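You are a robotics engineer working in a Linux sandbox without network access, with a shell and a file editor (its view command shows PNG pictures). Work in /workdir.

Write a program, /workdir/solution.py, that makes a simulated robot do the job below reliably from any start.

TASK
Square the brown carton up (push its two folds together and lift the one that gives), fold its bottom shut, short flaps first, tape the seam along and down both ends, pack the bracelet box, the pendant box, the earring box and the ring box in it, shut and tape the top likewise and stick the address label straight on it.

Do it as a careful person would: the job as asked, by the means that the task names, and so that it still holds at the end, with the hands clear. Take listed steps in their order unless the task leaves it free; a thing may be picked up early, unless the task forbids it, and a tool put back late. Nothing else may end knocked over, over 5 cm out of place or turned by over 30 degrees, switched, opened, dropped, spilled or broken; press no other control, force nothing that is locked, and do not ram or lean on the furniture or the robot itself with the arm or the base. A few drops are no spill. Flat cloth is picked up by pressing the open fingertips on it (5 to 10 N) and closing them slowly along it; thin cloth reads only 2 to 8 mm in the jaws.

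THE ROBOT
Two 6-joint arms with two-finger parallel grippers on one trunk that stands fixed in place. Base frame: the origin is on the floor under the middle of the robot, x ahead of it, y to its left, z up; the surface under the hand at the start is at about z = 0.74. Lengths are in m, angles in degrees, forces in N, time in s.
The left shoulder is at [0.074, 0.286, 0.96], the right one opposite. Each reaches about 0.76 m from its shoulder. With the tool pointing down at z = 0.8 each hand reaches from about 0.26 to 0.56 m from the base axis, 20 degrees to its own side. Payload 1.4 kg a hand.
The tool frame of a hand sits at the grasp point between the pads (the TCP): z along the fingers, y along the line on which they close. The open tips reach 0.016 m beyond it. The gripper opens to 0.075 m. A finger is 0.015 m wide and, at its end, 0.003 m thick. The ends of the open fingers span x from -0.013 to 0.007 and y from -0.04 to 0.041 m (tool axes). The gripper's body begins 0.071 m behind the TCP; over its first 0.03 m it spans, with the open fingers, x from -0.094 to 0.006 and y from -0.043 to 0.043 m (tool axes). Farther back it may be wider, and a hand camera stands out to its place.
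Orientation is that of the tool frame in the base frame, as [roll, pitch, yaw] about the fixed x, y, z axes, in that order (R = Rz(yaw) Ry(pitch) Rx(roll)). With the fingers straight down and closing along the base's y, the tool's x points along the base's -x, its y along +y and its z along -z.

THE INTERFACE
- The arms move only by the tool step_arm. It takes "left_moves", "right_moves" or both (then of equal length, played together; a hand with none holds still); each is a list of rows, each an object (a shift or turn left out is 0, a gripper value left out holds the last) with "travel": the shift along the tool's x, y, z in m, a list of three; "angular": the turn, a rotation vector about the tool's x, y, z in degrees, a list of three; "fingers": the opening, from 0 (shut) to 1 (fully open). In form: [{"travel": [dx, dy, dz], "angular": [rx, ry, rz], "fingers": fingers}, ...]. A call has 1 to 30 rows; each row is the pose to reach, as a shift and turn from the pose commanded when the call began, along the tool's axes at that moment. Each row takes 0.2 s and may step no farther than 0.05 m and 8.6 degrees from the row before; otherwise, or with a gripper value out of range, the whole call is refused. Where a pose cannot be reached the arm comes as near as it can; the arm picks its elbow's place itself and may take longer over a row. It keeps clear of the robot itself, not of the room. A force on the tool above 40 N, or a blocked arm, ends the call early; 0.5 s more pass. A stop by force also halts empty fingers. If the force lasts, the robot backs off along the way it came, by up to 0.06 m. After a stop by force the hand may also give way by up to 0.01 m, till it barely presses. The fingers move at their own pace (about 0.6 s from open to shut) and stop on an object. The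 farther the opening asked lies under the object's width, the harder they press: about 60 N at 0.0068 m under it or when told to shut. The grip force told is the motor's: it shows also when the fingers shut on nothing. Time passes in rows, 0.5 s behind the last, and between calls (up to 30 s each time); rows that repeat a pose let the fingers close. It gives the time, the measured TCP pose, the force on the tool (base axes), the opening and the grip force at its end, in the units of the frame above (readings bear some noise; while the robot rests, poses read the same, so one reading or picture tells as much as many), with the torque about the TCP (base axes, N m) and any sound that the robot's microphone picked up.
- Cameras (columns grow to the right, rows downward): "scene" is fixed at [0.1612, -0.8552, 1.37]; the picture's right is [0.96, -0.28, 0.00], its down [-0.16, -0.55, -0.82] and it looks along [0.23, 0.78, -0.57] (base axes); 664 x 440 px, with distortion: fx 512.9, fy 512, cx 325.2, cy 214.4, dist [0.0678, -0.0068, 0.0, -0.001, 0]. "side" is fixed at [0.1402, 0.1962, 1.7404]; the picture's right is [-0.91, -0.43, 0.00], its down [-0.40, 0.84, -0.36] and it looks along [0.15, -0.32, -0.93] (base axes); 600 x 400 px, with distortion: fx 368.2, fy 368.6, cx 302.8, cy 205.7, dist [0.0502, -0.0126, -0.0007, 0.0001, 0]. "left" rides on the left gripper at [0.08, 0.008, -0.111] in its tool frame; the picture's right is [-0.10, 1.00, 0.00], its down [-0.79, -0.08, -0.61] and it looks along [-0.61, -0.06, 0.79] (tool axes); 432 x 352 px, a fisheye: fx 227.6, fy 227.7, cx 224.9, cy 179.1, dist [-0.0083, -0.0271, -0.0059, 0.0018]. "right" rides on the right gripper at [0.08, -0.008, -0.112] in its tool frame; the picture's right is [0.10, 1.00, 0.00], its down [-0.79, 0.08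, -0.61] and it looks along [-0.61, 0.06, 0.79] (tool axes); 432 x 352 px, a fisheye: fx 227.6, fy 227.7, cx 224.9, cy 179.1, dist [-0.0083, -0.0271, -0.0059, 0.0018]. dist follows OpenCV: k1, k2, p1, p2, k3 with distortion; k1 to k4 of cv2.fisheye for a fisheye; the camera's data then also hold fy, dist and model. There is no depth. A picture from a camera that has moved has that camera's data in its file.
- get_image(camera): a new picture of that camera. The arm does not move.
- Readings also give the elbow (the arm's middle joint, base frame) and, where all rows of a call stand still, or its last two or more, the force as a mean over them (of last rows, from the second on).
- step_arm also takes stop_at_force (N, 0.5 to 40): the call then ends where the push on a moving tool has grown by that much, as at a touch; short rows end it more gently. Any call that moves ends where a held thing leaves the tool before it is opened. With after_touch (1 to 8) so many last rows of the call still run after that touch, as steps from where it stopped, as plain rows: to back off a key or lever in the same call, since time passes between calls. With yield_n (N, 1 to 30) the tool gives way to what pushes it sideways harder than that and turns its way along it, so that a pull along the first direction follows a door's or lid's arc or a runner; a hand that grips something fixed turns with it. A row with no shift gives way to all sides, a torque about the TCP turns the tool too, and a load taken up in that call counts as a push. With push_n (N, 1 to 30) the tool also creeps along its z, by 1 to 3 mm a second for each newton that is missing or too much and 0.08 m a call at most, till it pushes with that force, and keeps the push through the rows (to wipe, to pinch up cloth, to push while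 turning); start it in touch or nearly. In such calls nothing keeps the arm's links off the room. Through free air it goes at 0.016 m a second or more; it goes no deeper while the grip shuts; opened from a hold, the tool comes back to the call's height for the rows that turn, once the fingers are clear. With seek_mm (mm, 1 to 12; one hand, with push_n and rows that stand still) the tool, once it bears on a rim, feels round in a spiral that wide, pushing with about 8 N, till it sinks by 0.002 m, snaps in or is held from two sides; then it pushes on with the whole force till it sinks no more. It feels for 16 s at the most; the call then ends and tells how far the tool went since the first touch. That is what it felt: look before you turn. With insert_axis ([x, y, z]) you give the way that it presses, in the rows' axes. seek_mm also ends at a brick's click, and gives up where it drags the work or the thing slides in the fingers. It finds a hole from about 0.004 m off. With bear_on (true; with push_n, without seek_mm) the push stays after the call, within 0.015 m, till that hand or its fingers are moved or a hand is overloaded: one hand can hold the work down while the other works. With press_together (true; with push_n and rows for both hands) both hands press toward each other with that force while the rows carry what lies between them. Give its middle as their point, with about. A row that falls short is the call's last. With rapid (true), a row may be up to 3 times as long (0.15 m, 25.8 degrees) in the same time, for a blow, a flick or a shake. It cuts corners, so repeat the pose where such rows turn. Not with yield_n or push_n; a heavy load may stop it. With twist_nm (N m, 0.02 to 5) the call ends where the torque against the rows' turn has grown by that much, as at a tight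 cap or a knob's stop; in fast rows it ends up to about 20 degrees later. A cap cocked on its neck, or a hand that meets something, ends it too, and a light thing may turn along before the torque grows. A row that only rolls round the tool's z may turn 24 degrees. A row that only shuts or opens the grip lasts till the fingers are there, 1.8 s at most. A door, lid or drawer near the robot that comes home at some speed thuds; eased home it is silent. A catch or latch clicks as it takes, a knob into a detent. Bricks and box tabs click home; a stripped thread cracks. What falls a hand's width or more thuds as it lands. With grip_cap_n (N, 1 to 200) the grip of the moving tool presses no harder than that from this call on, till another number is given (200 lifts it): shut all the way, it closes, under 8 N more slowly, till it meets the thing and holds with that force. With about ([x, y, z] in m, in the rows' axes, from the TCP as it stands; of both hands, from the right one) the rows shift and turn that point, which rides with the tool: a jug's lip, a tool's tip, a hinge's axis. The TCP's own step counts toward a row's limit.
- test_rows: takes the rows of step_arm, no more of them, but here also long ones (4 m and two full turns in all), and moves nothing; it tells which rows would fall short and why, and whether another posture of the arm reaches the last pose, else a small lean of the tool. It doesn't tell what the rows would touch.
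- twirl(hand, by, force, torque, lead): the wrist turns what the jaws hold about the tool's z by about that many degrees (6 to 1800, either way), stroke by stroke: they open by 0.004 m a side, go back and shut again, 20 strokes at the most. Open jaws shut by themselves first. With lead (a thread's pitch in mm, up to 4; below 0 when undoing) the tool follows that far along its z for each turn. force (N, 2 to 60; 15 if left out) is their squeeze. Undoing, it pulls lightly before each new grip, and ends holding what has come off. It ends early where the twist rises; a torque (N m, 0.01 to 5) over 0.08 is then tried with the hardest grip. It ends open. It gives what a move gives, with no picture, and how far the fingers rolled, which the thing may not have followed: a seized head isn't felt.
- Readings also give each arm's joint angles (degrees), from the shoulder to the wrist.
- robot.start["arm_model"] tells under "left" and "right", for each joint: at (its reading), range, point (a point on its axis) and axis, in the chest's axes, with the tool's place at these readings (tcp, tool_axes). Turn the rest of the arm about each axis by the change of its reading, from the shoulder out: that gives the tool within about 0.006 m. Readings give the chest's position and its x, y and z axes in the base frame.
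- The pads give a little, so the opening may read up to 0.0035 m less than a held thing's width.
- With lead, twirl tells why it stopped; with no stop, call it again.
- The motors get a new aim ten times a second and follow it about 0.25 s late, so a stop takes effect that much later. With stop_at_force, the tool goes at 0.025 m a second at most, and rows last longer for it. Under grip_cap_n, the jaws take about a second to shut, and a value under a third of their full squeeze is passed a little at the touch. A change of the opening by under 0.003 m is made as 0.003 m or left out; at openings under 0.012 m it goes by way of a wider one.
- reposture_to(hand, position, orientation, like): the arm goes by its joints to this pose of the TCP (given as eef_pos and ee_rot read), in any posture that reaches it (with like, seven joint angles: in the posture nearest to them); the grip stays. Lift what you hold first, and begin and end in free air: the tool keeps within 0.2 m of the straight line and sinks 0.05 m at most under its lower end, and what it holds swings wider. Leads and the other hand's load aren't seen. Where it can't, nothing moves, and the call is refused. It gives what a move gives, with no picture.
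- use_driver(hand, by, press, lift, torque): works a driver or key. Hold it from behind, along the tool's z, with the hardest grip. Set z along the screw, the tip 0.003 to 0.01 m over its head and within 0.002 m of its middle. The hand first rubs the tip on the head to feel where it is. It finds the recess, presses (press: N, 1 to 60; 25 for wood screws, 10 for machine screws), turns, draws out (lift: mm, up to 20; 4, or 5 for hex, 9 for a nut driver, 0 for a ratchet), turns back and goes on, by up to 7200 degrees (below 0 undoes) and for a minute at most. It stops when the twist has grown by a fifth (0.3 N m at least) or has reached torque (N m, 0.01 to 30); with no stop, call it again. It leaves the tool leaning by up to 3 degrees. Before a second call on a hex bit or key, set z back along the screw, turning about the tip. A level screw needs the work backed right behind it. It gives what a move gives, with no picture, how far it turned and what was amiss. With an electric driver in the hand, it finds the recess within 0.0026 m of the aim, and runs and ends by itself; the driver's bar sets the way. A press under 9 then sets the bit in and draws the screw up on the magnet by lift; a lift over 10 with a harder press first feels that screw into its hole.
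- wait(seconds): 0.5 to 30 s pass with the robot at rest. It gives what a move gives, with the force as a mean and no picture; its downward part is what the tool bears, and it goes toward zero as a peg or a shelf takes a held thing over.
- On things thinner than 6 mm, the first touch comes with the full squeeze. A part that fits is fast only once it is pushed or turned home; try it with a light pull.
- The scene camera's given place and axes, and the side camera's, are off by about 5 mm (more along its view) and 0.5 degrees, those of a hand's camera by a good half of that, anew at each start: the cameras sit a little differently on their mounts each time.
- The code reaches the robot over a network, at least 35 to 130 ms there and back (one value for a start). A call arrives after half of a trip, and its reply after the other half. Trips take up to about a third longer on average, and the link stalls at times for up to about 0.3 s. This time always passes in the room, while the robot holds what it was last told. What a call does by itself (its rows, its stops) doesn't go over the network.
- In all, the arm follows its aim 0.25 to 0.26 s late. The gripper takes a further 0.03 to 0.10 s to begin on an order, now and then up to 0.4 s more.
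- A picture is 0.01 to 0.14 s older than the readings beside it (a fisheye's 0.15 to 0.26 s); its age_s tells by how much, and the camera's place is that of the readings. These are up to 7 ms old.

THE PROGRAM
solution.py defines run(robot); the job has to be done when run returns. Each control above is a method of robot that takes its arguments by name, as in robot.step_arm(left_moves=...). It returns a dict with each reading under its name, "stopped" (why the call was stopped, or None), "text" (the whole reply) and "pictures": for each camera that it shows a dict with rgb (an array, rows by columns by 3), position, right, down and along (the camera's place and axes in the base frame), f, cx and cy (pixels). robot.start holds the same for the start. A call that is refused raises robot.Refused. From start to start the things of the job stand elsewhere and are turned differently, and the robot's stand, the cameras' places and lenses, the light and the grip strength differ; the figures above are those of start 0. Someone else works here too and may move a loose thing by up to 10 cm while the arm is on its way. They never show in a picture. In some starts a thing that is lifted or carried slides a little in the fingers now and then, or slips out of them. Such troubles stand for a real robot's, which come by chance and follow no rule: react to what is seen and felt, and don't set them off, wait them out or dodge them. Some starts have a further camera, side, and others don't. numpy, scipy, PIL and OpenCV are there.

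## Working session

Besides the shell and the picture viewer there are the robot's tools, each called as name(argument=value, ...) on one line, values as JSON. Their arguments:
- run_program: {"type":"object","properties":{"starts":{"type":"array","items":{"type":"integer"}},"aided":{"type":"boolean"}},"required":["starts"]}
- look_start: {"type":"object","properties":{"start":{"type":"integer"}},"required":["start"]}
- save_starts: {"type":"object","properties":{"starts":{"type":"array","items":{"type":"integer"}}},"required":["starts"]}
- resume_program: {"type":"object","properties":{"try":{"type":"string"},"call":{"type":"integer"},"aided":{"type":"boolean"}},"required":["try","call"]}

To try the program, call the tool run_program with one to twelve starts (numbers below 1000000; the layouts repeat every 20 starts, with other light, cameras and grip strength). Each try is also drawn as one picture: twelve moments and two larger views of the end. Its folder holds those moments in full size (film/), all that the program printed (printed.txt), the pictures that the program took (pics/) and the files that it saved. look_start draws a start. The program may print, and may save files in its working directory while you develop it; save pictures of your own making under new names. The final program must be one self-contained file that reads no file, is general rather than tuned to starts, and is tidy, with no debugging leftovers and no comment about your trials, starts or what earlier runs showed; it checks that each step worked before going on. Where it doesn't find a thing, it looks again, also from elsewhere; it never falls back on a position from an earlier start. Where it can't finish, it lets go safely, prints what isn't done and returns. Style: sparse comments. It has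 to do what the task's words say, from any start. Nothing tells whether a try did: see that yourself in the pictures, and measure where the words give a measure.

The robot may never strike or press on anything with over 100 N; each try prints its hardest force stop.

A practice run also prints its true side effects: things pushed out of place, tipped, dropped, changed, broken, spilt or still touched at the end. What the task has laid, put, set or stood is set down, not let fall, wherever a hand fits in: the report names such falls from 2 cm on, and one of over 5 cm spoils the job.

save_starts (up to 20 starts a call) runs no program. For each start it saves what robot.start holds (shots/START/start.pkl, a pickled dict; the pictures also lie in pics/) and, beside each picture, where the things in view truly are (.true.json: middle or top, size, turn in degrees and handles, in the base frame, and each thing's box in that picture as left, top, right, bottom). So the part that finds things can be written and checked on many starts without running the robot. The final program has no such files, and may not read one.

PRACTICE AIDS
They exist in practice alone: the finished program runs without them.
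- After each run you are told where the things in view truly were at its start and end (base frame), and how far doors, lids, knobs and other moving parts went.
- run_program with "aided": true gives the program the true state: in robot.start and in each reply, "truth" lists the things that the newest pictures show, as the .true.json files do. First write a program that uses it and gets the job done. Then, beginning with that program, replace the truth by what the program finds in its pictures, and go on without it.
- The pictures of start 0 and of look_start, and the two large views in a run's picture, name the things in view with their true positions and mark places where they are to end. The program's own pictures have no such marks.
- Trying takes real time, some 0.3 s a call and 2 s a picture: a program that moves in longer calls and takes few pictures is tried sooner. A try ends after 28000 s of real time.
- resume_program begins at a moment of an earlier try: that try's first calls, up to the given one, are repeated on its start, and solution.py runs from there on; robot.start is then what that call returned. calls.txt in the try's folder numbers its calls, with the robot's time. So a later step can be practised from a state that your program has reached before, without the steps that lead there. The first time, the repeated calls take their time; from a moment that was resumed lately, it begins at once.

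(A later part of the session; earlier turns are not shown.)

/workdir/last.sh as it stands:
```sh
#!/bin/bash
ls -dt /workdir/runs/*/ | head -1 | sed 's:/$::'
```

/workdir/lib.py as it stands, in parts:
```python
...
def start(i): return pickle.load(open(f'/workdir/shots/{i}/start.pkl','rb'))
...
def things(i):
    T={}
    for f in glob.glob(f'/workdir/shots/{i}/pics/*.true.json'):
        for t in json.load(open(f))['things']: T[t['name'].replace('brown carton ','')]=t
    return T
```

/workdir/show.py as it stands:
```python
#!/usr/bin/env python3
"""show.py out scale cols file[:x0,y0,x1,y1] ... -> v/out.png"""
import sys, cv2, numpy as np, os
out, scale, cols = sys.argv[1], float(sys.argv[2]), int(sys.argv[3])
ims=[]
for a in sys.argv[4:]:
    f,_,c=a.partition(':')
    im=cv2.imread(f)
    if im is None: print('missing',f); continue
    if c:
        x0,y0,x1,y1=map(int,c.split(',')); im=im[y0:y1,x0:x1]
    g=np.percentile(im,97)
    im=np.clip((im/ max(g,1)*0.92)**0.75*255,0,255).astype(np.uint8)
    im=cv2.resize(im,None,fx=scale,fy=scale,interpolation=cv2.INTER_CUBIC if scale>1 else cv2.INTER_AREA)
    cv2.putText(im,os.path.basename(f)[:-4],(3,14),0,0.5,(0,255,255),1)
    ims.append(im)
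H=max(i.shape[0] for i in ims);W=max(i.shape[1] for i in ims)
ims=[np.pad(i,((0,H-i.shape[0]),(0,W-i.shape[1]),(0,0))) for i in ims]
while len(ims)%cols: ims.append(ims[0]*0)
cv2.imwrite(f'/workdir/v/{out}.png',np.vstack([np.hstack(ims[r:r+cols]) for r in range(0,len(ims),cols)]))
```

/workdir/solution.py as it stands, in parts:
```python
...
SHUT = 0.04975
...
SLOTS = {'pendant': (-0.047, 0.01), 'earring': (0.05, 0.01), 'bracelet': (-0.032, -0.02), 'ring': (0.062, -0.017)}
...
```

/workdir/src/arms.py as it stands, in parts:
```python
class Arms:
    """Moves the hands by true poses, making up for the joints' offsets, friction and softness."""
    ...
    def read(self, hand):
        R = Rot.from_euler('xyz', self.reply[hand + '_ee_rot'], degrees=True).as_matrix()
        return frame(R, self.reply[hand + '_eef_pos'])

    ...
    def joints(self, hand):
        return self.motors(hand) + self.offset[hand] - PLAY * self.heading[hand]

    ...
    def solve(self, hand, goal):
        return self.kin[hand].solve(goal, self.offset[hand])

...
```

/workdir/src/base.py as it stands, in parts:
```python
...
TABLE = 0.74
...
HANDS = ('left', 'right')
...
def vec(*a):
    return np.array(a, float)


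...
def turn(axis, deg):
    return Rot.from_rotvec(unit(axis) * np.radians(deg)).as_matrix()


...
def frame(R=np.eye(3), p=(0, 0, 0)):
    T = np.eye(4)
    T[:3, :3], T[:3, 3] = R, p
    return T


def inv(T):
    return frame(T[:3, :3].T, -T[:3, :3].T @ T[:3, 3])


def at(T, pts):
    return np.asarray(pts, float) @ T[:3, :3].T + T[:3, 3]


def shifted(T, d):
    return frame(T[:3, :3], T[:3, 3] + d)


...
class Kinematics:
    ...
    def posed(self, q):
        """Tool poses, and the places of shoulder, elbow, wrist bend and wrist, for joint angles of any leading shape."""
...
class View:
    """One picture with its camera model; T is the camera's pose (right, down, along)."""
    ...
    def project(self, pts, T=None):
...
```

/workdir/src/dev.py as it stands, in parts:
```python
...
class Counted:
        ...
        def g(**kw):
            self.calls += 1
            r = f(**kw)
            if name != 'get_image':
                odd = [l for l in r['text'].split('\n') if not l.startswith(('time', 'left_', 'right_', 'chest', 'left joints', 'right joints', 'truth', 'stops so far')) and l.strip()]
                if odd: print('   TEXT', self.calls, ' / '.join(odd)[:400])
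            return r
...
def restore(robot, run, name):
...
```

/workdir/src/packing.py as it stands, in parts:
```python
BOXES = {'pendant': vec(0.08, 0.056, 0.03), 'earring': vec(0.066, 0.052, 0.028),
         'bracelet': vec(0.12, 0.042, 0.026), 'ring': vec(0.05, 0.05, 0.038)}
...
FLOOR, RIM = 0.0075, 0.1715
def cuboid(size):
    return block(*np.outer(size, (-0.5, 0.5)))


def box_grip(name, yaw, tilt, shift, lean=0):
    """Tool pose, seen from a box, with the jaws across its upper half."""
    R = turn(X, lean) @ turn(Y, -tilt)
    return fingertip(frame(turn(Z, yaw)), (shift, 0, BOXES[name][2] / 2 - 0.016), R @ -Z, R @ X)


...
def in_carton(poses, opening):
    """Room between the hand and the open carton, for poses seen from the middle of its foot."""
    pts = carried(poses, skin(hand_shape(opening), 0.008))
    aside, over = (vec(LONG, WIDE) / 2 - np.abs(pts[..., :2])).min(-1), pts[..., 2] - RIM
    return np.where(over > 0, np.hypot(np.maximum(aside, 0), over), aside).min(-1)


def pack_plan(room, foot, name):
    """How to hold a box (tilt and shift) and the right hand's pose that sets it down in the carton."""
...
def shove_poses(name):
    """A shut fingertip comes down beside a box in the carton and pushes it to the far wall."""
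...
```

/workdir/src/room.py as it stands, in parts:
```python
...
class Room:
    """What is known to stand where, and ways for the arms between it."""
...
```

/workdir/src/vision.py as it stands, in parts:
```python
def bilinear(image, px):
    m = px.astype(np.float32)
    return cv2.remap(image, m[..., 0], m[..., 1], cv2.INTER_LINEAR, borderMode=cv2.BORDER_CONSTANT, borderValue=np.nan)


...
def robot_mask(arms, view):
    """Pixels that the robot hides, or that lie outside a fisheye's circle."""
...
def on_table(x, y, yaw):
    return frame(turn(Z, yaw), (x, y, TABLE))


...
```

View /workdir/v/b.png

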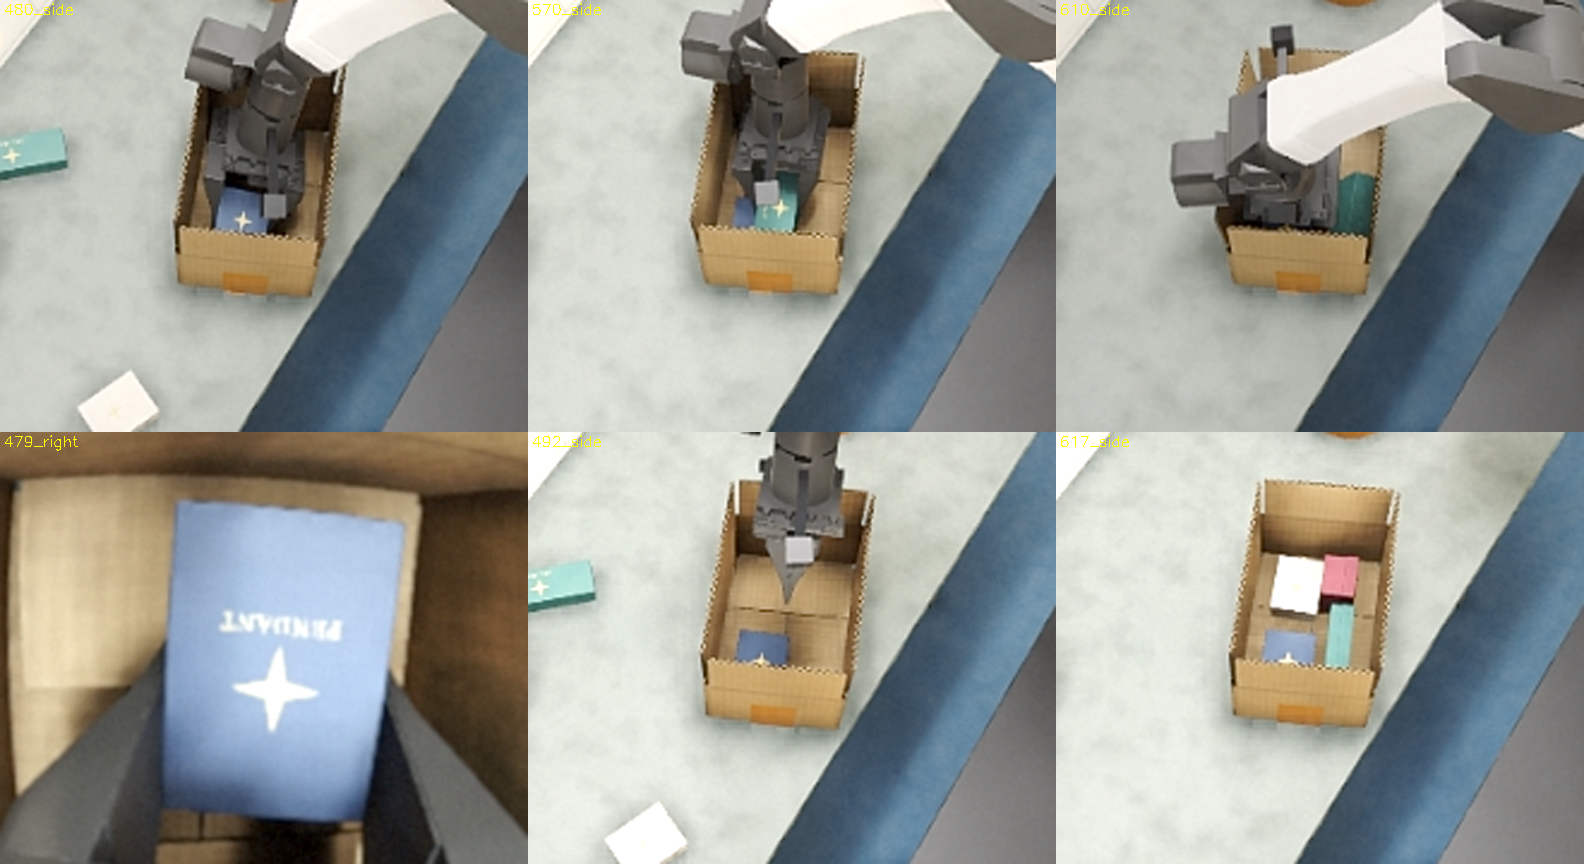

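View /workdir/v/a.png

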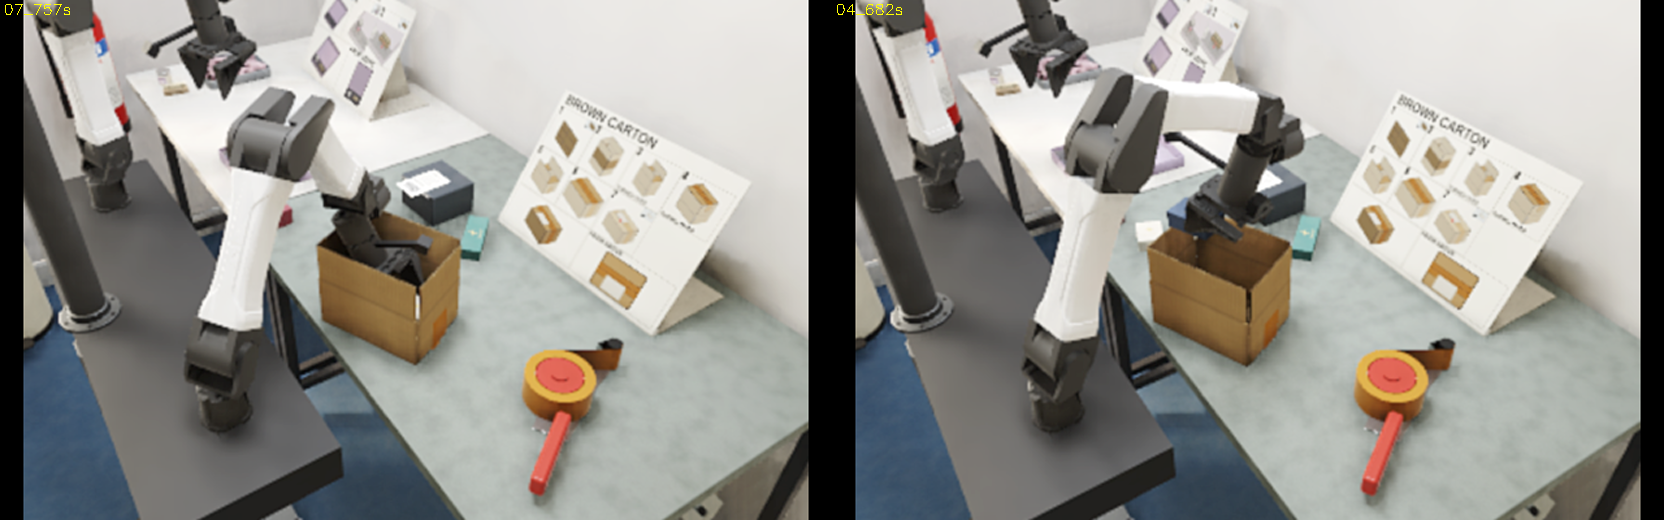

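```bash
cd /workdir && cat > t.py <<'E'
exec(open('lib.py').read())
for p in ('turning','folding','taping','packing'): exec(open(f'src/{p}.py').read())
class R0: start=start(0); Refused=Exception
A,e=restore(R0,'060_start17','turned'); room=Room(A); print=lambda *a:0
foot=frame(turn(Z,-65),(0.411,-0.145,TABLE))
def motor(T):
    q=A.solve('right',foot@T)[0]; L=at(inv(foot),A.kin['right'].posed(q)[1]); w=L[...,4,:]; o=(L[...,5,:]-w)/0.05
    pts=w[...,None,:]+o[...,None,:]*np.linspace(-0.0,0.09,10)[:,None]
    aside=np.abs(vec(0.102,0.072)-np.abs(pts[...,:2])).min(-1)
    return np.hypot(aside,pts[...,2]-RIM).min(-1)
for n,lag in (('pendant',3),('earring',4),('bracelet',14),('ring',25)):
    T=pack_plan(room,foot,n)[1]; P(n,[round(float(motor(shifted(T,h*Z))),4) for h in (0,lag/1000,0.03,0.036)])
for n in ('pendant','earring'):
    for T in shove_poses(n): P(n,[round(float(motor(shifted(T,h*Z))),4) for h in (0,0.012,0.03)])
for name,x,y in (('pendant',-.047,.028),('pendant',-.04,.024),('earring',.05,.028),('earring',.045,.026),('bracelet',-.032,-.028),('bracelet',-.032,-.033),('ring',.062,-.028),('ring',.06,-.032)):
  size=BOXES[name]; out=[]
  for fall in (0.005,0.01,0.015,0.02,0.025,0.03):
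    ways=[(tilt,shift,lean,pitch) for tilt in range(0,30,4) for lean in (8,12,16,20,24) for shift in (-0.012,-0.006,0,0.006,0.012,0.02,0.028) if abs(shift)<size[0]/2-0.015 for pitch in (0,)]
    Ts=[]
    for tilt,shift,lean,pitch in ways:
        R=turn(X,np.sign(y)*lean)@turn(Z,90-90*np.sign(x))
        Ts.append(frame(R,(x,y,FLOOR+fall-(cuboid(size)@R.T)[:,2].min()))@box_grip(name,0,tilt,shift))
    Ts=np.array(Ts); g=np.minimum(in_carton(Ts,size[1]+0.006),motor(Ts)-0.04); i=g.argmax(); out.append(f'{fall}:{g[i]*1000:.1f}{ways[i][:3]}')
  P(name,x,y,*out)
E
python3 t.py
```

```text
pendant [0.0213, 0.0242, 0.051, 0.057]
earring [0.0217, 0.0256, 0.0514, 0.0574]
bracelet [0.0051, 0.0178, 0.033, 0.0389]
ring [0.0094, 0.0151, 0.0194, 0.0249]
pendant [0.0119, 0.0017, 0.0171]
pendant [0.0129, 0.0247, 0.0427]
earring [0.0111, 0.0013, 0.019]
earring [0.0137, 0.0257, 0.0436]
pendant -0.047 0.028 0.005:-0.9(16, -0.012, 20) 0.01:-0.9(16, -0.012, 24) 0.015:-0.2(20, -0.006, 24) 0.02:3.0(16, -0.012, 24) 0.025:3.4(12, -0.012, 24) 0.03:6.0(12, -0.012, 24)
pendant -0.04 0.024 0.005:0.5(16, -0.012, 20) 0.01:3.1(16, -0.012, 20) 0.015:3.1(16, -0.012, 20) 0.02:3.2(12, -0.012, 20) 0.025:5.6(12, -0.012, 20) 0.03:6.2(8, -0.012, 20)
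earring 0.05 0.028 0.005:-2.4(20, -0.006, 24) 0.01:-1.4(20, -0.006, 24) 0.015:0.3(16, -0.012, 20) 0.02:1.6(16, -0.012, 24) 0.025:4.4(16, -0.012, 24) 0.03:4.4(12, -0.012, 24)
earring 0.045 0.026 0.005:1.3(16, -0.012, 20) 0.01:1.3(16, -0.012, 20) 0.015:1.4(16, -0.012, 20) 0.02:2.6(16, -0.012, 20) 0.025:5.3(16, -0.012, 24) 0.03:6.4(16, -0.012, 24)
bracelet -0.032 -0.028 0.005:-8.6(28, 0.028, 20) 0.01:-11.3(28, 0.028, 24) 0.015:-14.3(4, -0.012, 8) 0.02:-11.0(8, -0.012, 8) 0.025:-5.1(8, 0.02, 8) 0.03:0.1(4, -0.012, 12)
bracelet -0.032 -0.033 0.005:-8.6(28, 0.028, 20) 0.01:-9.2(28, 0.028, 24) 0.015:-13.2(28, 0.02, 24) 0.02:-11.6(8, -0.006, 8) 0.025:-7.6(8, -0.012, 8) 0.03:-2.2(4, -0.012, 12)
ring 0.062 -0.028 0.005:-17.9(12, -0.006, 8) 0.01:-12.3(12, 0.006, 8) 0.015:-5.6(8, 0.006, 12) 0.02:0.2(4, -0.006, 12) 0.025:4.1(4, -0.006, 16) 0.03:6.3(4, -0.006, 20)
ring 0.06 -0.032 0.005:-18.0(28, -0.006, 24) 0.01:-12.6(12, 0.006, 8) 0.015:-6.2(8, 0.006, 12) 0.02:-3.8(4, -0.006, 12) 0.025:1.3(4, -0.006, 16) 0.03:5.3(4, 0.006, 20)
```

```bash
cd /workdir && sed -i 's/BOXES\[name\]\[2\] \/ 2 - 0.016/BOXES[name][2] \/ 2 - 0.014/' src/packing.py && python3 - <<'E'
s=open('t.py').read()
a=s.index("for n,lag"); 
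s=s[:a]+'''for name,x,y in (('pendant',-.04,.025),('pendant',-.045,.025),('earring',.048,.025),('earring',.052,.025),('bracelet',-.032,-.027),('bracelet',-.028,-.027),('ring',.062,-.027)):
  size=BOXES[name]; out=[]
  for fall in (0.008,0.012,0.016,0.02):
    ways=[(tilt,shift,lean) for tilt in range(0,30,2) for lean in range(6,25,2) for shift in (-0.012,-0.006,0,0.006,0.012,0.02) if abs(shift)<size[0]/2-0.015]
    Ts=[]
    for tilt,shift,lean in ways:
        R=turn(X,np.sign(y)*lean)@turn(Z,90-90*np.sign(x))
        Ts.append(frame(R,(x,y,FLOOR+fall-(cuboid(size)@R.T)[:,2].min()))@box_grip(name,0,tilt,shift))
    Ts=np.array(Ts); g=np.minimum(np.minimum(in_carton(Ts,size[1]+0.006),motor(Ts)-0.025),A.solve('right',foot@Ts)[1]/1000); i=g.argmax(); out.append(f'{fall}:{g[i]*1000:.1f}{ways[i][:3]}')
  P(name,x,y,*out)
'''
open('t.py','w').write(s)
E
python3 t.py
```

```text
pendant -0.04 0.025 0.008:4.7(16, -0.012, 22) 0.012:5.2(18, -0.006, 24) 0.016:5.5(16, -0.012, 24) 0.02:5.9(14, -0.012, 22)
pendant -0.045 0.025 0.008:3.7(18, -0.012, 24) 0.012:4.9(18, -0.012, 24) 0.016:5.2(18, -0.012, 24) 0.02:5.5(16, -0.012, 24)
earring 0.048 0.025 0.008:3.4(18, -0.012, 22) 0.012:3.4(18, -0.012, 24) 0.016:4.8(18, -0.012, 22) 0.02:6.4(18, -0.012, 24)
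earring 0.052 0.025 0.008:3.2(20, -0.012, 22) 0.012:4.1(20, -0.012, 24) 0.016:5.1(20, -0.012, 24) 0.02:5.4(18, -0.012, 24)
bracelet -0.032 -0.027 0.008:-4.1(26, 0.02, 18) 0.012:-3.7(10, -0.012, 6) 0.016:-1.9(10, -0.012, 8) 0.02:0.1(8, -0.012, 10)
bracelet -0.028 -0.027 0.008:-3.4(8, -0.012, 6) 0.012:-2.0(8, -0.012, 8) 0.016:-1.2(8, -0.012, 10) 0.02:0.1(8, -0.012, 10)
ring 0.062 -0.027 0.008:-3.5(12, -0.006, 10) 0.012:0.8(12, -0.006, 14) 0.016:3.0(12, -0.006, 16) 0.02:5.2(12, -0.006, 18)
```

```bash
cd /workdir && sed -i "s/^for name,x,y in .*/for name,x,y in (('bracelet',-.03,.034),('bracelet',-.03,.03),('ring',.062,.03),('ring',.062,.027),('pendant',-.045,-.016),('pendant',-.045,-.02),('earring',.048,-.02),('earring',.048,-.024)):/; s/range(6,25,2)/range(0,27,2)/" t.py && python3 t.py
```

```text
bracelet -0.03 0.034 0.008:4.7(14, -0.006, 26) 0.012:4.7(14, -0.006, 26) 0.016:4.7(14, -0.006, 26) 0.02:4.7(14, -0.006, 26)
bracelet -0.03 0.03 0.008:4.7(14, -0.006, 20) 0.012:4.7(14, -0.006, 20) 0.016:4.7(14, -0.006, 20) 0.02:4.7(14, -0.006, 20)
ring 0.062 0.03 0.008:1.8(20, -0.006, 24) 0.012:3.2(22, -0.006, 26) 0.016:5.0(20, -0.006, 26) 0.02:6.6(18, -0.006, 26)
ring 0.062 0.027 0.008:3.3(22, -0.006, 24) 0.012:4.4(22, -0.006, 24) 0.016:6.0(20, -0.006, 24) 0.02:7.6(18, -0.006, 24)
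pendant -0.045 -0.016 0.008:-3.5(14, -0.006, 2) 0.012:0.1(12, -0.012, 6) 0.016:2.4(12, 0, 10) 0.02:5.0(10, -0.012, 12)
pendant -0.045 -0.02 0.008:-5.9(14, -0.012, 4) 0.012:-2.0(12, 0, 8) 0.016:1.1(10, -0.012, 12) 0.02:4.1(10, -0.012, 14)
earring 0.048 -0.02 0.008:-4.9(28, 0.012, 22) 0.012:-2.0(12, -0.012, 6) 0.016:0.0(10, -0.012, 8) 0.02:2.6(10, -0.012, 12)
earring 0.048 -0.024 0.008:-4.9(28, 0.012, 16) 0.012:-4.7(12, -0.012, 8) 0.016:-2.3(12, -0.012, 10) 0.02:1.7(10, -0.012, 14)
```

```bash
cd /workdir
for r in 027 034 038 059 060 061 062; do echo "#### $r"; f=runs/${r}_start17/solution.py; n=$(grep -n "^def carton_truth\|^def gun_truth\|^def flat_truth\|^def snap" $f | tail -1 | cut -d: -f1); awk -v n=$n 'NR>n' $f | awk '/^def (run|[a-z_]*)\(/{name=$2} /^def (carton_truth|centre_truth|stand_truth|shut_hull|gun_truth|tip|snap)\(/{skip=1;next} /^(def|class) /{skip=0; go=1} go&&!skip' ; done
```

```text
#### 027
def stiff(A):
    for h in HANDS:
        qc, _ = A.kin[h].solve(A.sent[h], A.motors(h), margin=0)
        tau = A.kin[h].jacobian(A.motors(h))[1].T @ np.r_[A.force(h), A.reply[h + '_moment']]
        print('      ', h[0], 'dq', np.round(qc - A.motors(h), 1), 'tau', np.round(-tau, 2), 'k', np.round(-tau / np.radians(qc - A.motors(h))))

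CORN=block((-0.005,0.007),(-0.0025,0.0025),(0.016,))
def run(robot):
    watchdog(900)
    A,e=restore(robot,'026_start17','cal'); F=e['F']
    TL=tool((0,0,0),(0.3,0.42,-1),(-1,0.15,0)); cl=CORN[np.argmax(at(TL,CORN)@vec(0,1,-0.5))]
    L=lambda a,b,z,T=TL: F@shifted(T,vec(a,b,z)-at(T,cl))
    def where(tag):
        p=at(inv(F)@A.pose('left'),cl); st(A,tag); print('      corner',np.round(p*1000,1)); return p
    R=lambda a,z,b=-0.1: tip(F,(a,b,z),(-0.5,0.1,-1),-Y)
    def C(t,r=0.132,o=0.003):
        b=-0.095; o=np.interp(t,(40,90),(0.0,0.005)); r=np.interp(t,(40,90),(0.126,0.115)); t=np.radians(t)
        return R(0.1+r*np.cos(t)+o*np.sin(t),0.003+r*np.sin(t)-o*np.cos(t),b)
    A.go(left=L(0.0,-0.135,0.16),right=R(0.255,0.16),fingers=0)
    A.go(left=L(0.0,-0.135,0.03),right=R(0.255,0.03),hold=1); where('above')
    A.go(left=L(0.0,-0.135,-0.002),right=R(0.25,0.002),speed=0.03,hold=1); z0=where('down')[2]-0.002
    line=lambda s: L(0.0,-0.1175+s*0.9,z0+0.007-s*0.3)
    A.go(left=line(-0.035),speed=0.05,hold=1); where('start')
    A.go(left=line(-0.012),speed=0.03,hold=1); where('mid'); A.correct('left')
    A.go(left=line(0.008),speed=0.02,hold=1); p=where('adv'); angles(A)
    A.go(left=L(0.0,-0.107,z0),speed=0.02,hold=1); p=where('land'); angles(A)
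    A.go(left=L(0.0,p[1],z0+0.002),speed=0.02,hold=2,push=dict(left=-Z*12)); p=where('press'); angles(A)
    snap(A,'left'); shift=p[1]+0.116; print('shift',shift); F0=F; F=F@frame(p=(0,shift,0))
    A.go(right=R(0.228,0.003,-0.095),speed=0.02,hold=1); st(A,'touch'); angles(A)
    for t in (8,20):
        A.go(right=C(t),speed=0.03,hold=1); st(A,f't{t}'); angles(A)
    checkpoint(A,'sq',F=F)
    last=20
    for top in (90,105,115,125,135):
        A.go(right=[C(t) for t in range(last,top+1,4)],speed=0.08,hold=1); snap(A,'side'); A.wait(); st(A,f't{top}',['right']); angles(A)
        last=max(top-75,20)
        A.go(right=[C(t) for t in range(top,last-1,-5)],speed=0.08,hold=1); snap(A,'scene'); A.wait(); angles(A)

#### 034
def clear(A):
    b=[body(A,h,A.pose(h),A.width(h)) for h in HANDS]; print('    hands apart',round(between(*b),3),'platform',[round((gap_to(x[0],[PLATFORM])-x[1])[-6:].min(),3) for x in b],[round(gap_to(x[0][:-8],[PLATFORM]).min(),3) for x in b])
def run(robot):
    watchdog(900)
    A,e=restore(robot,'027_start17','sq'); F=e['F']
    F0=_pk.load(open('/workdir/runs/026_start17/ck_cal.pkl','rb'))[1]['F']; A.M=F0@inv(on_table(0.468,-0.131,-91.0))
    TL=tool((0,0,0),(0.3,0.42,-1),(-1,0.15,0)); cl=CORN[np.argmax(at(TL,CORN)@vec(0,1,-0.5))]
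    def C(t,F,b=-0.095):
        o=np.interp(t,(40,90),(0.0,0.005)); r=np.interp(t,(40,90),(0.13,0.115)); t=np.radians(t)
        return tip(F,(0.1+r*np.cos(t)+o*np.sin(t),b,0.003+r*np.sin(t)-o*np.cos(t)),(-0.5,0.1,-1),-Y)
    T=A.told('left'); p=at(T,cl); N=F@tool((0,0,0),(0.3,0.8,-1),(-1,0.15,0))
    A.go(left=shifted(N,p-at(N,cl)),spin=15,hold=1)
    A.go(right=[C(t,F) for t in range(20,116,5)],speed=0.08,hold=1); snap(A,'side'); A.wait(); st(A,'115'); carton_truth(A); clear(A)
    A.go(right=[C(t,F) for t in range(115,34,-5)],speed=0.1,hold=1)
    def release():
        A.go(left=A.told('left'),push=dict(left=0*Z))
        A.go(left=shifted(A.told('left'),F[:3,:3]@vec(0,-0.02,0.015)),speed=0.05)
        A.go(left=shifted(A.told('left'),vec(0,0.05,0.2)),right=shifted(A.told('right'),vec(0,-0.03,0.06)))
    release(); snap(A); F,t=carton_truth(A); t=np.radians(t)
    P=lambda da,z: tip(F,(-0.1+0.05/np.tan(t)+da,0,z),(0.35,0,-1),X)
    A.go(left=[P(-0.025,0.2),P(-0.025,0.053)],fingers=0.06); A.go(left=P(0.075,0.053),speed=0.06,hold=1); st(A,'pushed'); snap(A,'side'); carton_truth(A)
    A.go(left=[P(0.05,0.06),P(0.0,0.2)],fingers=0); snap(A); F,t=carton_truth(A)
    checkpoint(A,'rest')
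    N=tool((0,0,0),(0.3,0.8,-1),(-1,0.15,0))
    L=lambda a,b,z: F@shifted(N,vec(a,b,z)-at(N,cl))
    A.go(left=[L(-0.04,-0.15,0.17),L(-0.04,-0.135,0.03),L(-0.04,-0.108,0.025)],right=[shifted(C(t-15,F,-0.02),0.12*Z),C(t-15,F,-0.02)],hold=1); st(A,'near'); clear(A)
    A.go(left=L(-0.04,-0.108,0.007),speed=0.03,hold=2,push=dict(left=-Z*12)); st(A,'pin'); snap(A,'side'); carton_truth(A); clear(A)
    for top in (138,144):
        A.go(right=[C(u,F,-0.02) for u in np.arange(t-15,top+1,3)],speed=0.08,hold=1); st(A,f't{top}'); carton_truth(A); clear(A); snap(A)
        A.go(right=[C(u,F,-0.02) for u in range(top,64,-5)],speed=0.1,hold=1); A.wait(); carton_truth(A); t=80
    release()
    A.swing(**PARK); snap(A); carton_truth(A)
    checkpoint(A,'side')

#### 038
def run(robot):
    watchdog(900)
    A,e=restore(robot,'034_start17','rest'); snap(A); F,t=carton_truth(A); room=Room(A)
    TL=tool((0,0,0),(0.3,0.42,-1),(-1,0.15,0)); cl=CORN[np.argmax(at(TL,CORN)@vec(0,1,-0.5))]
    def C(t,F,b=-0.095):
        o=np.interp(t,(40,90),(0.0,0.005)); r=np.interp(t,(40,90),(0.13,0.115)); t=np.radians(t)
        return tip(F,(0.1+r*np.cos(t)+o*np.sin(t),b,0.003+r*np.sin(t)-o*np.cos(t)),(-0.5,0.2,-1),-Y)
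    N=tool((0,0,0),(0.3,0.8,-1),(-1,0.15,0))
    L=lambda a,b,z: F@shifted(N,vec(a,b,z)-at(N,cl))
    A.go(left=[L(-0.04,-0.15,0.17),L(-0.04,-0.135,0.03),L(-0.04,-0.108,0.025)],right=[shifted(C(t-15,F,-0.02),0.12*Z),C(t-15,F,-0.02)],hold=1)
    A.go(left=L(-0.04,-0.108,0.007),speed=0.03,hold=2,push=dict(left=-Z*12)); snap(A,'side')
    A.go(right=[C(u,F,-0.02) for u in np.arange(40,141,1)],speed=0.1,hold=1); A.wait(15); carton_truth(A)
    A.go(right=[C(u,F,-0.02) for u in range(140,69,-5)],speed=0.1,hold=1); carton_truth(A)
    A.go(left=A.told('left'),push=dict(left=0*Z))
    A.go(left=L(-0.04,-0.135,0.03),speed=0.05)
    A.go(left=L(-0.04,-0.15,0.17),right=shifted(A.told('right'),vec(0,-0.03,0.06)))
    K=centre_truth(A); room.things['carton']=hull(K,(-0.12,0.12)); room.park(); snap(A); checkpoint(A,'side')
    stand_up(room,centre_truth(A),HALF[1],(0.40,-0.15,-70)); snap(A)
    checkpoint(A,'stand')
    fold_short_flaps(room,stand_truth(A,0.1675),carton_truth(A,False)[1])
    checkpoint(A,'short')

#### 059
def run(robot):
    watchdog(900)
    A,e=restore(robot,'058_start17','long'); snap(A,'side'); room=Room(A); H=0.1675
    def see(up):
        snap(A,'side'); S=stand_truth(A,H); room.things['carton']=shut_hull(S,H,up); return S
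    slide(room,see(0.056),[37,90,36,90],frame(turn(Z,-40),(0.38,-0.17,TABLE+H))); room.park()
    S=see(0.056)
    gun=A.M@frame(turn(Z,21),(0.509,-0.485,0.769))
    gun=gun@frame(p=(-0.05,-0.018,0))@frame(turn(Z,10))@frame(p=(0.05,0.018,0))
    T=gun@G; above=shifted(T,-T[:3,2]*0.1)
    room.travel('right',shifted(above,Z*0.04),0.06)
    A.go(right=[above,shifted(T,-T[:3,2]*0.02)],speed=0.1,hold=1); A.settle('right'); A.go(right=T,speed=0.04,hold=1)
    A.grip('right',0)
    A.load['right']=(6.5,at(inv(G),(0.03,0,0))); room.held['right']=at(inv(G),GUN)
    A.go(right=shifted(T,Z*0.12),speed=0.08,hold=1)
    room.travel('right',roller_pose(S,0.16,-0.03,-68),rate=25)
    shut_long_flaps(room,S); S=see(0)
    checkpoint(A,'ready',S=S,T=T)
    stroke=tape_start(room,S)
    A.go(left=A.told('left'),hold=1,push=dict(left=0*Z))
    A.go(left=shifted(A.told('left'),0.05*Z),speed=0.08); carton_truth(A)
    gap,hold=hold_plan(room,S); print('hold',gap,(inv(S)@hold[1])[:3])
    room.travel('left',hold[0],0.0); A.settle('left')
    A.go(left=hold[1],speed=0.04,hold=1); A.go(left=hold[1],hold=2,push=dict(left=-20*Z)); st(A,'held'); snap(A); carton_truth(A)
    checkpoint(A,'top',S=S,lead=stroke.lead,T=T)
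    tape_end(room,stroke); snap(A)
    checkpoint(A,'cut',S=S,T=T)

#### 060
def run(robot):
    watchdog(900)
    A,e=restore(robot,'059_start17','cut'); room=Room(A); H=0.1675; T=e['T']
    def see(up):
        snap(A,'side'); S=stand_truth(A,H); room.things['carton']=shut_hull(S,H,up); return S
    S=see(0); room.held['right']=at(inv(G),GUN)
    A.go(left=A.told('left'),hold=1,push=dict(left=0*Z))
    A.go(left=shifted(A.told('left'),0.04*Z),speed=0.08); room.park('left'); carton_truth(A)
    room.travel('right',shifted(T,0.1*Z),rate=25)
    A.go(right=shifted(T,0.02*Z),speed=0.08,hold=1); A.settle('right')
    A.go(right=T,speed=0.03,hold=1); st(A,'down',['right']); gun_truth(A)
    A.load['right']=(0,Z); room.held['right']=np.zeros((0,3))
    A.go(right=T,hold=1); A.grip('right',0.06); gun_truth(A)
    A.go(right=shifted(T,-0.1*T[:3,2]),speed=0.1); room.park(); S=see(0)
    checkpoint(A,'taped',S=S)
    drag(room,S,frame(turn(Z,-88),(0.38,-0.14,TABLE+H)),[(-0.085,0,0),(0.085,0,0)])
    S=see(0); room.park(); S=see(0)
    checkpoint(A,'turned',S=S)

#### 061
def run(robot):
    watchdog(1200)
    A,e=restore(robot,'040_start17','bent'); room=Room(A); H=0.1675
    def see(up):
        snap(A,'side'); S=stand_truth(A,H); room.things['carton']=shut_hull(S,H,up); return S
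    see(0.072); room.park()
    slide(room,see(0.072),[0,24,0,24],frame(turn(Z,-90),(0.41,-0.14,TABLE+H))); room.park()
    S=see(0.072); checkpoint(A,'bent')
    fold_pair(room,S,24,144); room.park()
    S=see(0.072); checkpoint(A,'short')
    gap,hand,path=bend_plan(room,S,2,[0,80,0,80],48)
    room.travel(hand,path[0],0.03); A.settle(hand); A.go(**{hand:path[1]},speed=0.1); A.grip(hand,0)
    for i,f in ((2,6),(3,12),(3,18),(4,18),(4,18),(5,18)):
        A.go(**{hand:path[i]},speed=0.05,spin=10,hold=4,push={hand:-f*Z}); st(A,f'bend {12*(i-1)} {f}',[hand]); carton_truth(A)

#### 062
def ltruth(A,tag=''):
    snap(A,'side'); t=truth(A).get('address label'); print('  label',tag,None if t is None else {k:v for k,v in t.items() if k not in('name','box')})
def run(robot):
    watchdog(600)
    A,e=restore(robot,'026_start17','cal'); F=e['F']; room=Room(A); snap(A,'side'); t=truth(A)['address label']
    c=at(F@inv(flat_truth(A)),t['centre']); L=frame(turn(Z,t['yaw']+90),c); print(c)
    room.things['feeder']=[solid(L@frame(p=(0.033,0,-0.0375)),0.118,0.12,0.075)]
    grip=lambda pitch,aside,side: fingertip(np.eye(4),(-0.035,0,0),turn(Z,aside)@turn(Y,pitch)@X,side*turn(Z,aside)@Y)
    for side in (1,-1):
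        for aside in (-30,-15,0):
            g=grip(15,aside,side); print(side,aside,room.ease('left',np.array([L@g,shifted(L@g,vec(-0.05,0,0.01))]),0.03,room.solids()))
    g=grip(15,-15,1); T=L@g
    room.travel('left',shifted(T,vec(-0.05,0,0.02)),0.03); A.settle('left'); snap(A,'left')
    A.go(left=T,speed=0.04,hold=1); A.settle('left'); st(A,'in',['left']); snap(A,'left','scene')
    A.grip('left',0); st(A,'grip',['left']); ltruth(A); snap(A,'left')
    for d in ((0,0,0.015),(0.0,0,0.04),(-0.01,0,0.07),(-0.03,0,0.1)):
        A.go(left=shifted(T,L[:3,:3]@d),speed=0.04,hold=1); st(A,'peel',['left']); ltruth(A); snap(A,'left')
    snap(A,'scene')
    checkpoint(A,'peeled',F=F,g=g)
    goal=frame(turn(Z,0),(0.47,-0.08,0.75))
    g2=grip(30,-15,1)
    A.go(left=shifted(goal@g2,0.09*Z),speed=0.1,hold=1); A.settle('left'); ltruth(A); snap(A,'left','scene')
    for z in (0.05,0.03,0.015,0.006):
        A.go(left=shifted(goal@g2,z*Z),speed=0.03,hold=1); st(A,'lay',['left']); ltruth(A); snap(A,'left')
    P=lambda x,z: fingertip(goal,(x,0,z),(0,0.7,-1),-Y)
    room.travel('right',P(0.03,0.05),0.0); A.settle('right')
    A.go(right=P(0.03,0.003),speed=0.04,hold=1); A.go(right=P(0.03,0.0),hold=2,push=dict(right=-8*Z)); ltruth(A,'pressed'); snap(A,'left','scene')
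    A.grip('left',0.012); ltruth(A,'opened'); snap(A,'left')
    A.go(left=shifted(goal@g2,vec(-0.04,0,0.012)),speed=0.03,hold=1); st(A,'out'); ltruth(A,'out'); snap(A,'left')
    A.go(left=shifted(goal@g2,vec(-0.07,0,0.06)),speed=0.08,hold=1)
    A.go(right=P(-0.045,0.0),speed=0.03,hold=1); ltruth(A,'wiped'); snap(A,'left')
    A.go(right=P(-0.045,0.05),speed=0.05,push=dict(right=0*Z)); room.park(); ltruth(A,'end'); snap(A,'scene')
```

```bash
cd /workdir && cat > col.py <<'E'
exec(open('lib.py').read())
class R0:
    def __init__(s,i): s.start=start(i); s.Refused=Exception
out={}
for i in range(20):
    R=R0(i); A=Arms(R); T=things(i); c=vec(*T['inside']['top']); yaw=T['inside']['yaw']; c=c+turn(Z,yaw)@Y*0.042; F=on_table(c[0],c[1],yaw)
    for cam,p in R.start['pictures'].items():
        v=View(p); v.name=cam; v.hands={h:(A.joints(h),0.075) for h in HANDS}
        im=np.log(cv2.GaussianBlur(v.rgb.astype(np.float32),(0,0),0.7)+8); im[robot_mask(A,v)]=np.nan
        def col(pts):
            s=bilinear(im,v.project(pts)[None])[0]; ok=~np.isnan(s[:,0])&(at(inv(v.T),pts)[:,2]>0.05)
            return np.median(s[ok],0) if ok.mean()>0.3 else None
        g=lambda x,y,z:np.array([(a,b,z) for a in np.linspace(*x,6) for b in np.linspace(*y,6)])
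        t=col(at(F,np.vstack([g((-0.2,-0.125),(-0.1,0.15),0),g((0.265,0.3),(-0.1,0.15),0),g((-0.1,0.24),(0.14,0.2),0)])))
        if t is None: continue
        def add(n,c):
            if c is not None: d=c-t; out.setdefault((n,cam in HANDS),[]).append((d[0]-d[1],d[2]-d[1],d[1]))
        out.setdefault(('tableabs',cam in HANDS),[]).append((t[0]-t[1],t[2]-t[1],np.exp(t[1])/100))
        add('carton',col(at(F,g((-0.08,0.22),(-0.1,0.1),0.008))))
        add('floor',col(at(F,g((-0.08,0.22),(-0.2,-0.18),0))))
        for n in ('bracelet box','pendant box','earring box','ring box','address label'):
            b=T[n]; s=vec(*b['size']); add(n,col(at(frame(turn(Z,b['yaw']),b['centre']),g(vec(-.35,.35)*s[0],vec(-.35,.35)*s[1],s[2]/2))))
        add('feeder',col(at(frame(turn(Z,b['yaw']+90),b['centre']),np.vstack([g((0.065,0.08),(-.04,.04),0),g((0,0.08),(.042,.05),0)]))))
for k in sorted(out): a=np.array(out[k]); P(k,len(a),*[np.round(np.percentile(a[:,j],(0,10,50,90,100)),2) for j in range(3)])
E
python3 col.py; ./show.py a 1.0 3 shots/{1,4,9,13,16,5}/pics/*scene.png
```

```text
('address label', False) 26 [-0.03  0.01  0.04  0.06  0.08] [0.01 0.03 0.06 0.08 0.11] [0.3  0.38 0.45 0.59 0.63]
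('address label', True) 24 [-0.19 -0.03  0.03  0.05  0.06] [-0.01  0.03  0.07  0.16  0.31] [-1.12 -0.1   0.41  0.63  0.68]
('bracelet box', False) 34 [-0.41 -0.4  -0.34 -0.25 -0.2 ] [-0.03 -0.02 -0.    0.02  0.06] [-0.06 -0.01  0.06  0.17  0.26]
('bracelet box', True) 27 [-0.52 -0.39 -0.23  0.    0.08] [-0.07 -0.02  0.01  0.06  0.13] [-1.85 -0.34  0.06  0.17  0.3 ]
('carton', False) 34 [0.12 0.18 0.23 0.28 0.31] [-0.49 -0.46 -0.37 -0.31 -0.2 ] [-0.19 -0.11 -0.03  0.07  0.11]
('carton', True) 39 [0.03 0.13 0.22 0.28 0.31] [-0.47 -0.43 -0.35 -0.23 -0.11] [-0.18 -0.11 -0.01  0.09  0.2 ]
('earring box', False) 29 [-0.02  0.02  0.05  0.07  0.1 ] [-0.04  0.    0.02  0.04  0.05] [0.24 0.34 0.4  0.51 0.57]
('earring box', True) 38 [-0.17 -0.03  0.04  0.07  0.08] [-0.15 -0.02  0.02  0.14  0.24] [-0.2   0.02  0.35  0.54  0.64]
('feeder', False) 27 [-0.04 -0.01  0.02  0.04  0.08] [0.01 0.05 0.07 0.1  0.13] [-0.48 -0.42 -0.31 -0.1   0.01]
('feeder', True) 11 [-0.2  -0.03  0.02  0.05  0.27] [-0.16 -0.    0.06  0.17  0.18] [-0.35 -0.26  0.07  0.54  0.67]
('floor', False) 31 [-0.29 -0.25 -0.02  0.06  0.09] [-0.05 -0.01  0.07  0.31  0.37] [-1.71 -1.44 -0.94 -0.11  0.12]
('floor', True) 26 [-0.36 -0.31 -0.03  0.06  0.13] [-0.09 -0.02  0.1   0.35  0.37] [-1.59 -0.93 -0.69 -0.02  0.41]
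('pendant box', False) 23 [-0.2  -0.12 -0.08 -0.05 -0.02] [0.16 0.19 0.23 0.29 0.31] [-0.46 -0.3  -0.2  -0.04 -0.01]
('pendant box', True) 37 [-0.23 -0.17 -0.08  0.01  0.03] [-0.    0.04  0.21  0.3   0.46] [-1.06 -0.32 -0.12  0.12  0.39]
('ring box', False) 22 [0.36 0.42 0.55 0.64 0.7 ] [-0.07  0.05  0.09  0.11  0.14] [-0.71 -0.41 -0.34 -0.15 -0.02]
('ring box', True) 37 [-0.07  0.08  0.38  0.64  0.72] [-0.33 -0.03  0.06  0.15  0.36] [-0.78 -0.51 -0.22  0.02  0.26]
('tableabs', False) 36 [-0.06 -0.05 -0.01  0.05  0.08] [-0.17 -0.14 -0.09 -0.06 -0.01] [1.04 1.11 1.33 1.56 1.71]
('tableabs', True) 40 [-0.08 -0.07 -0.03  0.06  0.24] [-0.35 -0.2  -0.09 -0.06 -0.01] [0.81 1.06 1.29 1.5  1.72]
```

View /workdir/v/a.png

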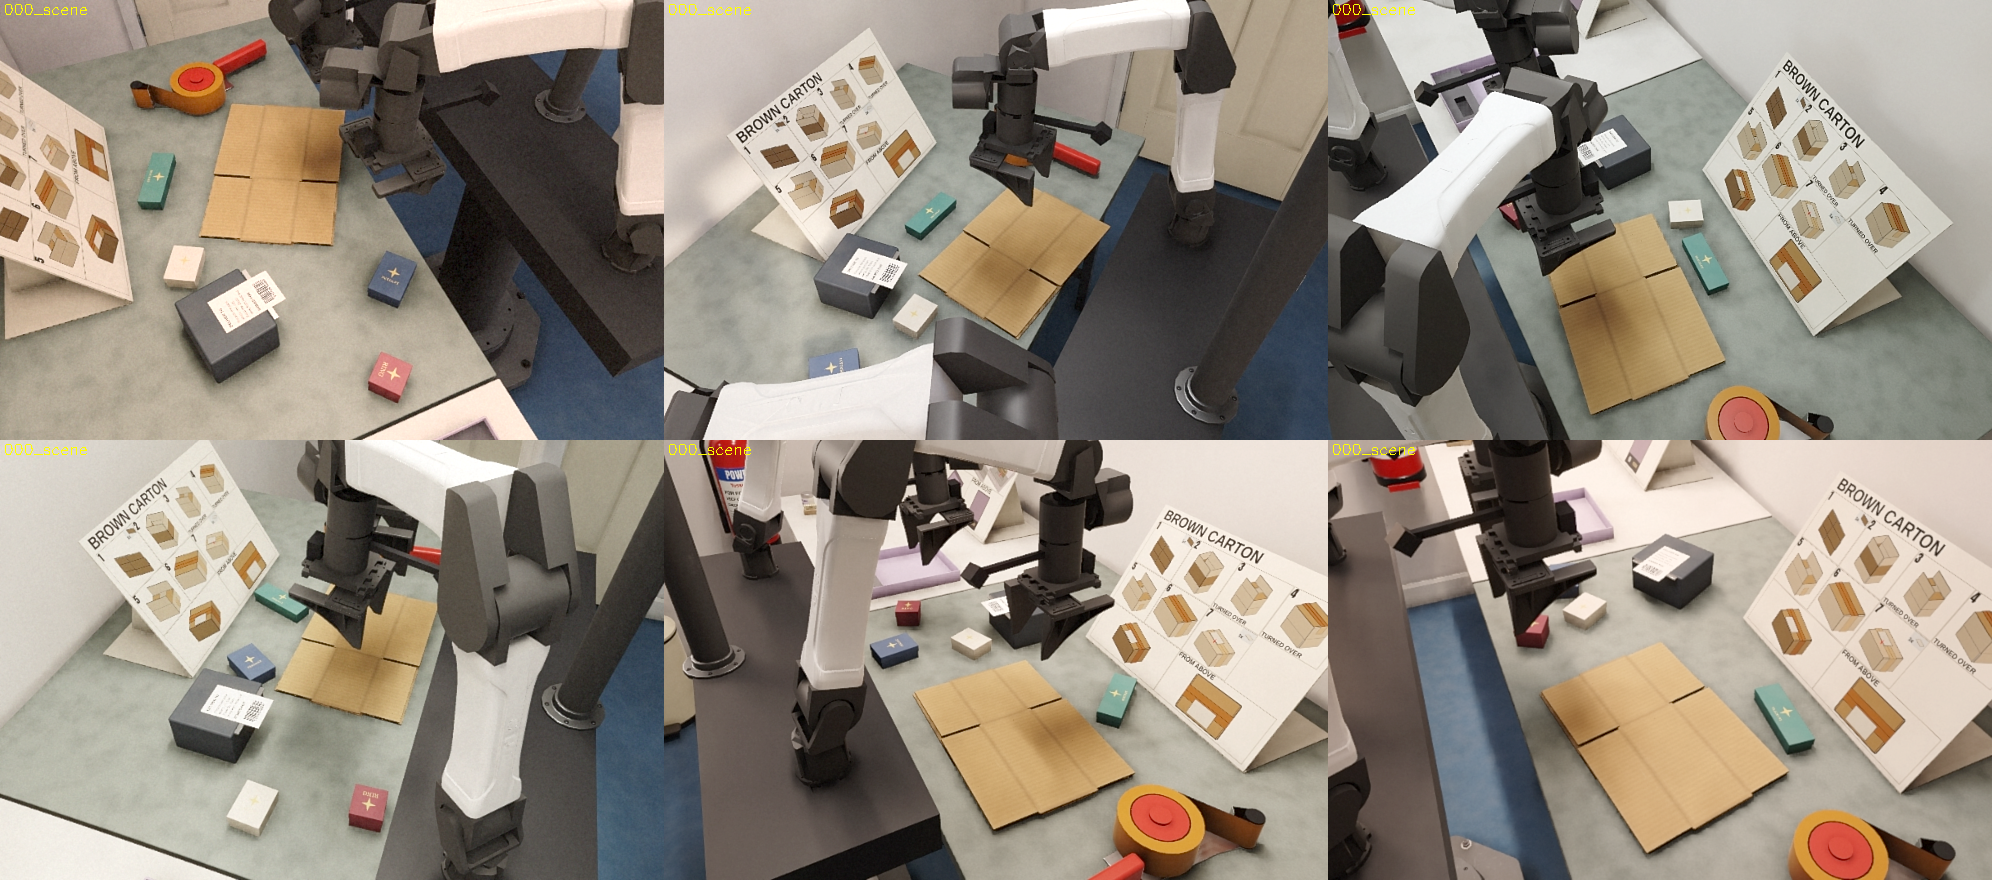

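```bash
cd /workdir && grep -h "TEXT" runs/059_start17/log.txt | head -30 | cut -c1-120 | tr '\n' ';'; echo; grep -h "corner\|shift\| t[0-9]" runs/027_start17/log.txt | cut -c1-190 | head -24; cat rep.sh; grep -n "heard" -r runs/059_start17/calls.txt | head -3
```

```text
   TEXT 239 heard: rip;   TEXT 242 heard: rip;   TEXT 249 heard: rip;   TEXT 252 heard: rip;   TEXT 263 heard: rip;   TEXT 264 heard: rip;   TEXT 265 heard: rip;   TEXT 267 heard: rip;   TEXT 268 heard: rip;   TEXT 270 heard: rip;   TEXT 272 heard: rip;   TEXT 273 heard: rip;   TEXT 275 heard: rip;   TEXT 277 heard: rip;   TEXT 284 heard: rip;   TEXT 285 heard: rip;   TEXT 287 heard: rip;   TEXT 290 heard: snap;
      corner [   0.1 -140.8   26.9]
      corner [   0.8 -135.9    7.2]
      corner [  -4.  -150.2   16.1]
      corner [   2.1 -129.7   18.6]
      corner [   2.2 -111.8   11.8]
      corner [   4.  -108.5   10.9]
      corner [   3.8 -110.7    7.8]
shift 0.005317618939506594
[72.5] t8 stop=None | l p[ 0.358 -0.131  0.762] lag[-2 -4  1] 0.6d F[-3  0 16] w0.0 | r p[ 0.386 -0.373  0.768] lag[  0 -16  -7] 2.8d F[ 5 -8 -4] w0.0
[74.3] t20 stop=None | l p[ 0.36  -0.131  0.763] lag[-1 -4  1] 0.7d F[-2  0 16] w0.0 | r p[ 0.39  -0.368  0.794] lag[  3 -17  -6] 3.2d F[ 0 -5 -5] w0.0
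[79.2] t90 stop=None | r p[ 0.392 -0.252  0.869] lag[  5 -11  -3] 2.9d F[ 8 -4  0] w0.0
[87.4] t105 stop=None | r p[ 0.385 -0.218  0.867] lag[-2 -9 -3] 1.6d F[ 7 -4  0] w0.0
[95.6] t115 stop=None | r p[ 0.384 -0.197  0.863] lag[-3 -6 -1] 1.6d F[-1 -2  3] w0.0
[103.9] t125 stop=None | r p[ 0.384 -0.178  0.854] lag[-3 -5 -1] 1.4d F[ 0 -3  5] w0.0
[112.0] t135 stop=None | r p[ 0.384 -0.162  0.844] lag[-3 -5  1] 0.8d F[ 0 -3  6] w0.0
#!/bin/bash
D=$(/workdir/last.sh); date; echo $D; cat $D/log.txt | cut -c1-260; tail -5 $D/printed.txt; ls $D/pics/*.png | xargs -n1 basename | sed 's/.png//' | tr '\n' ' '
```

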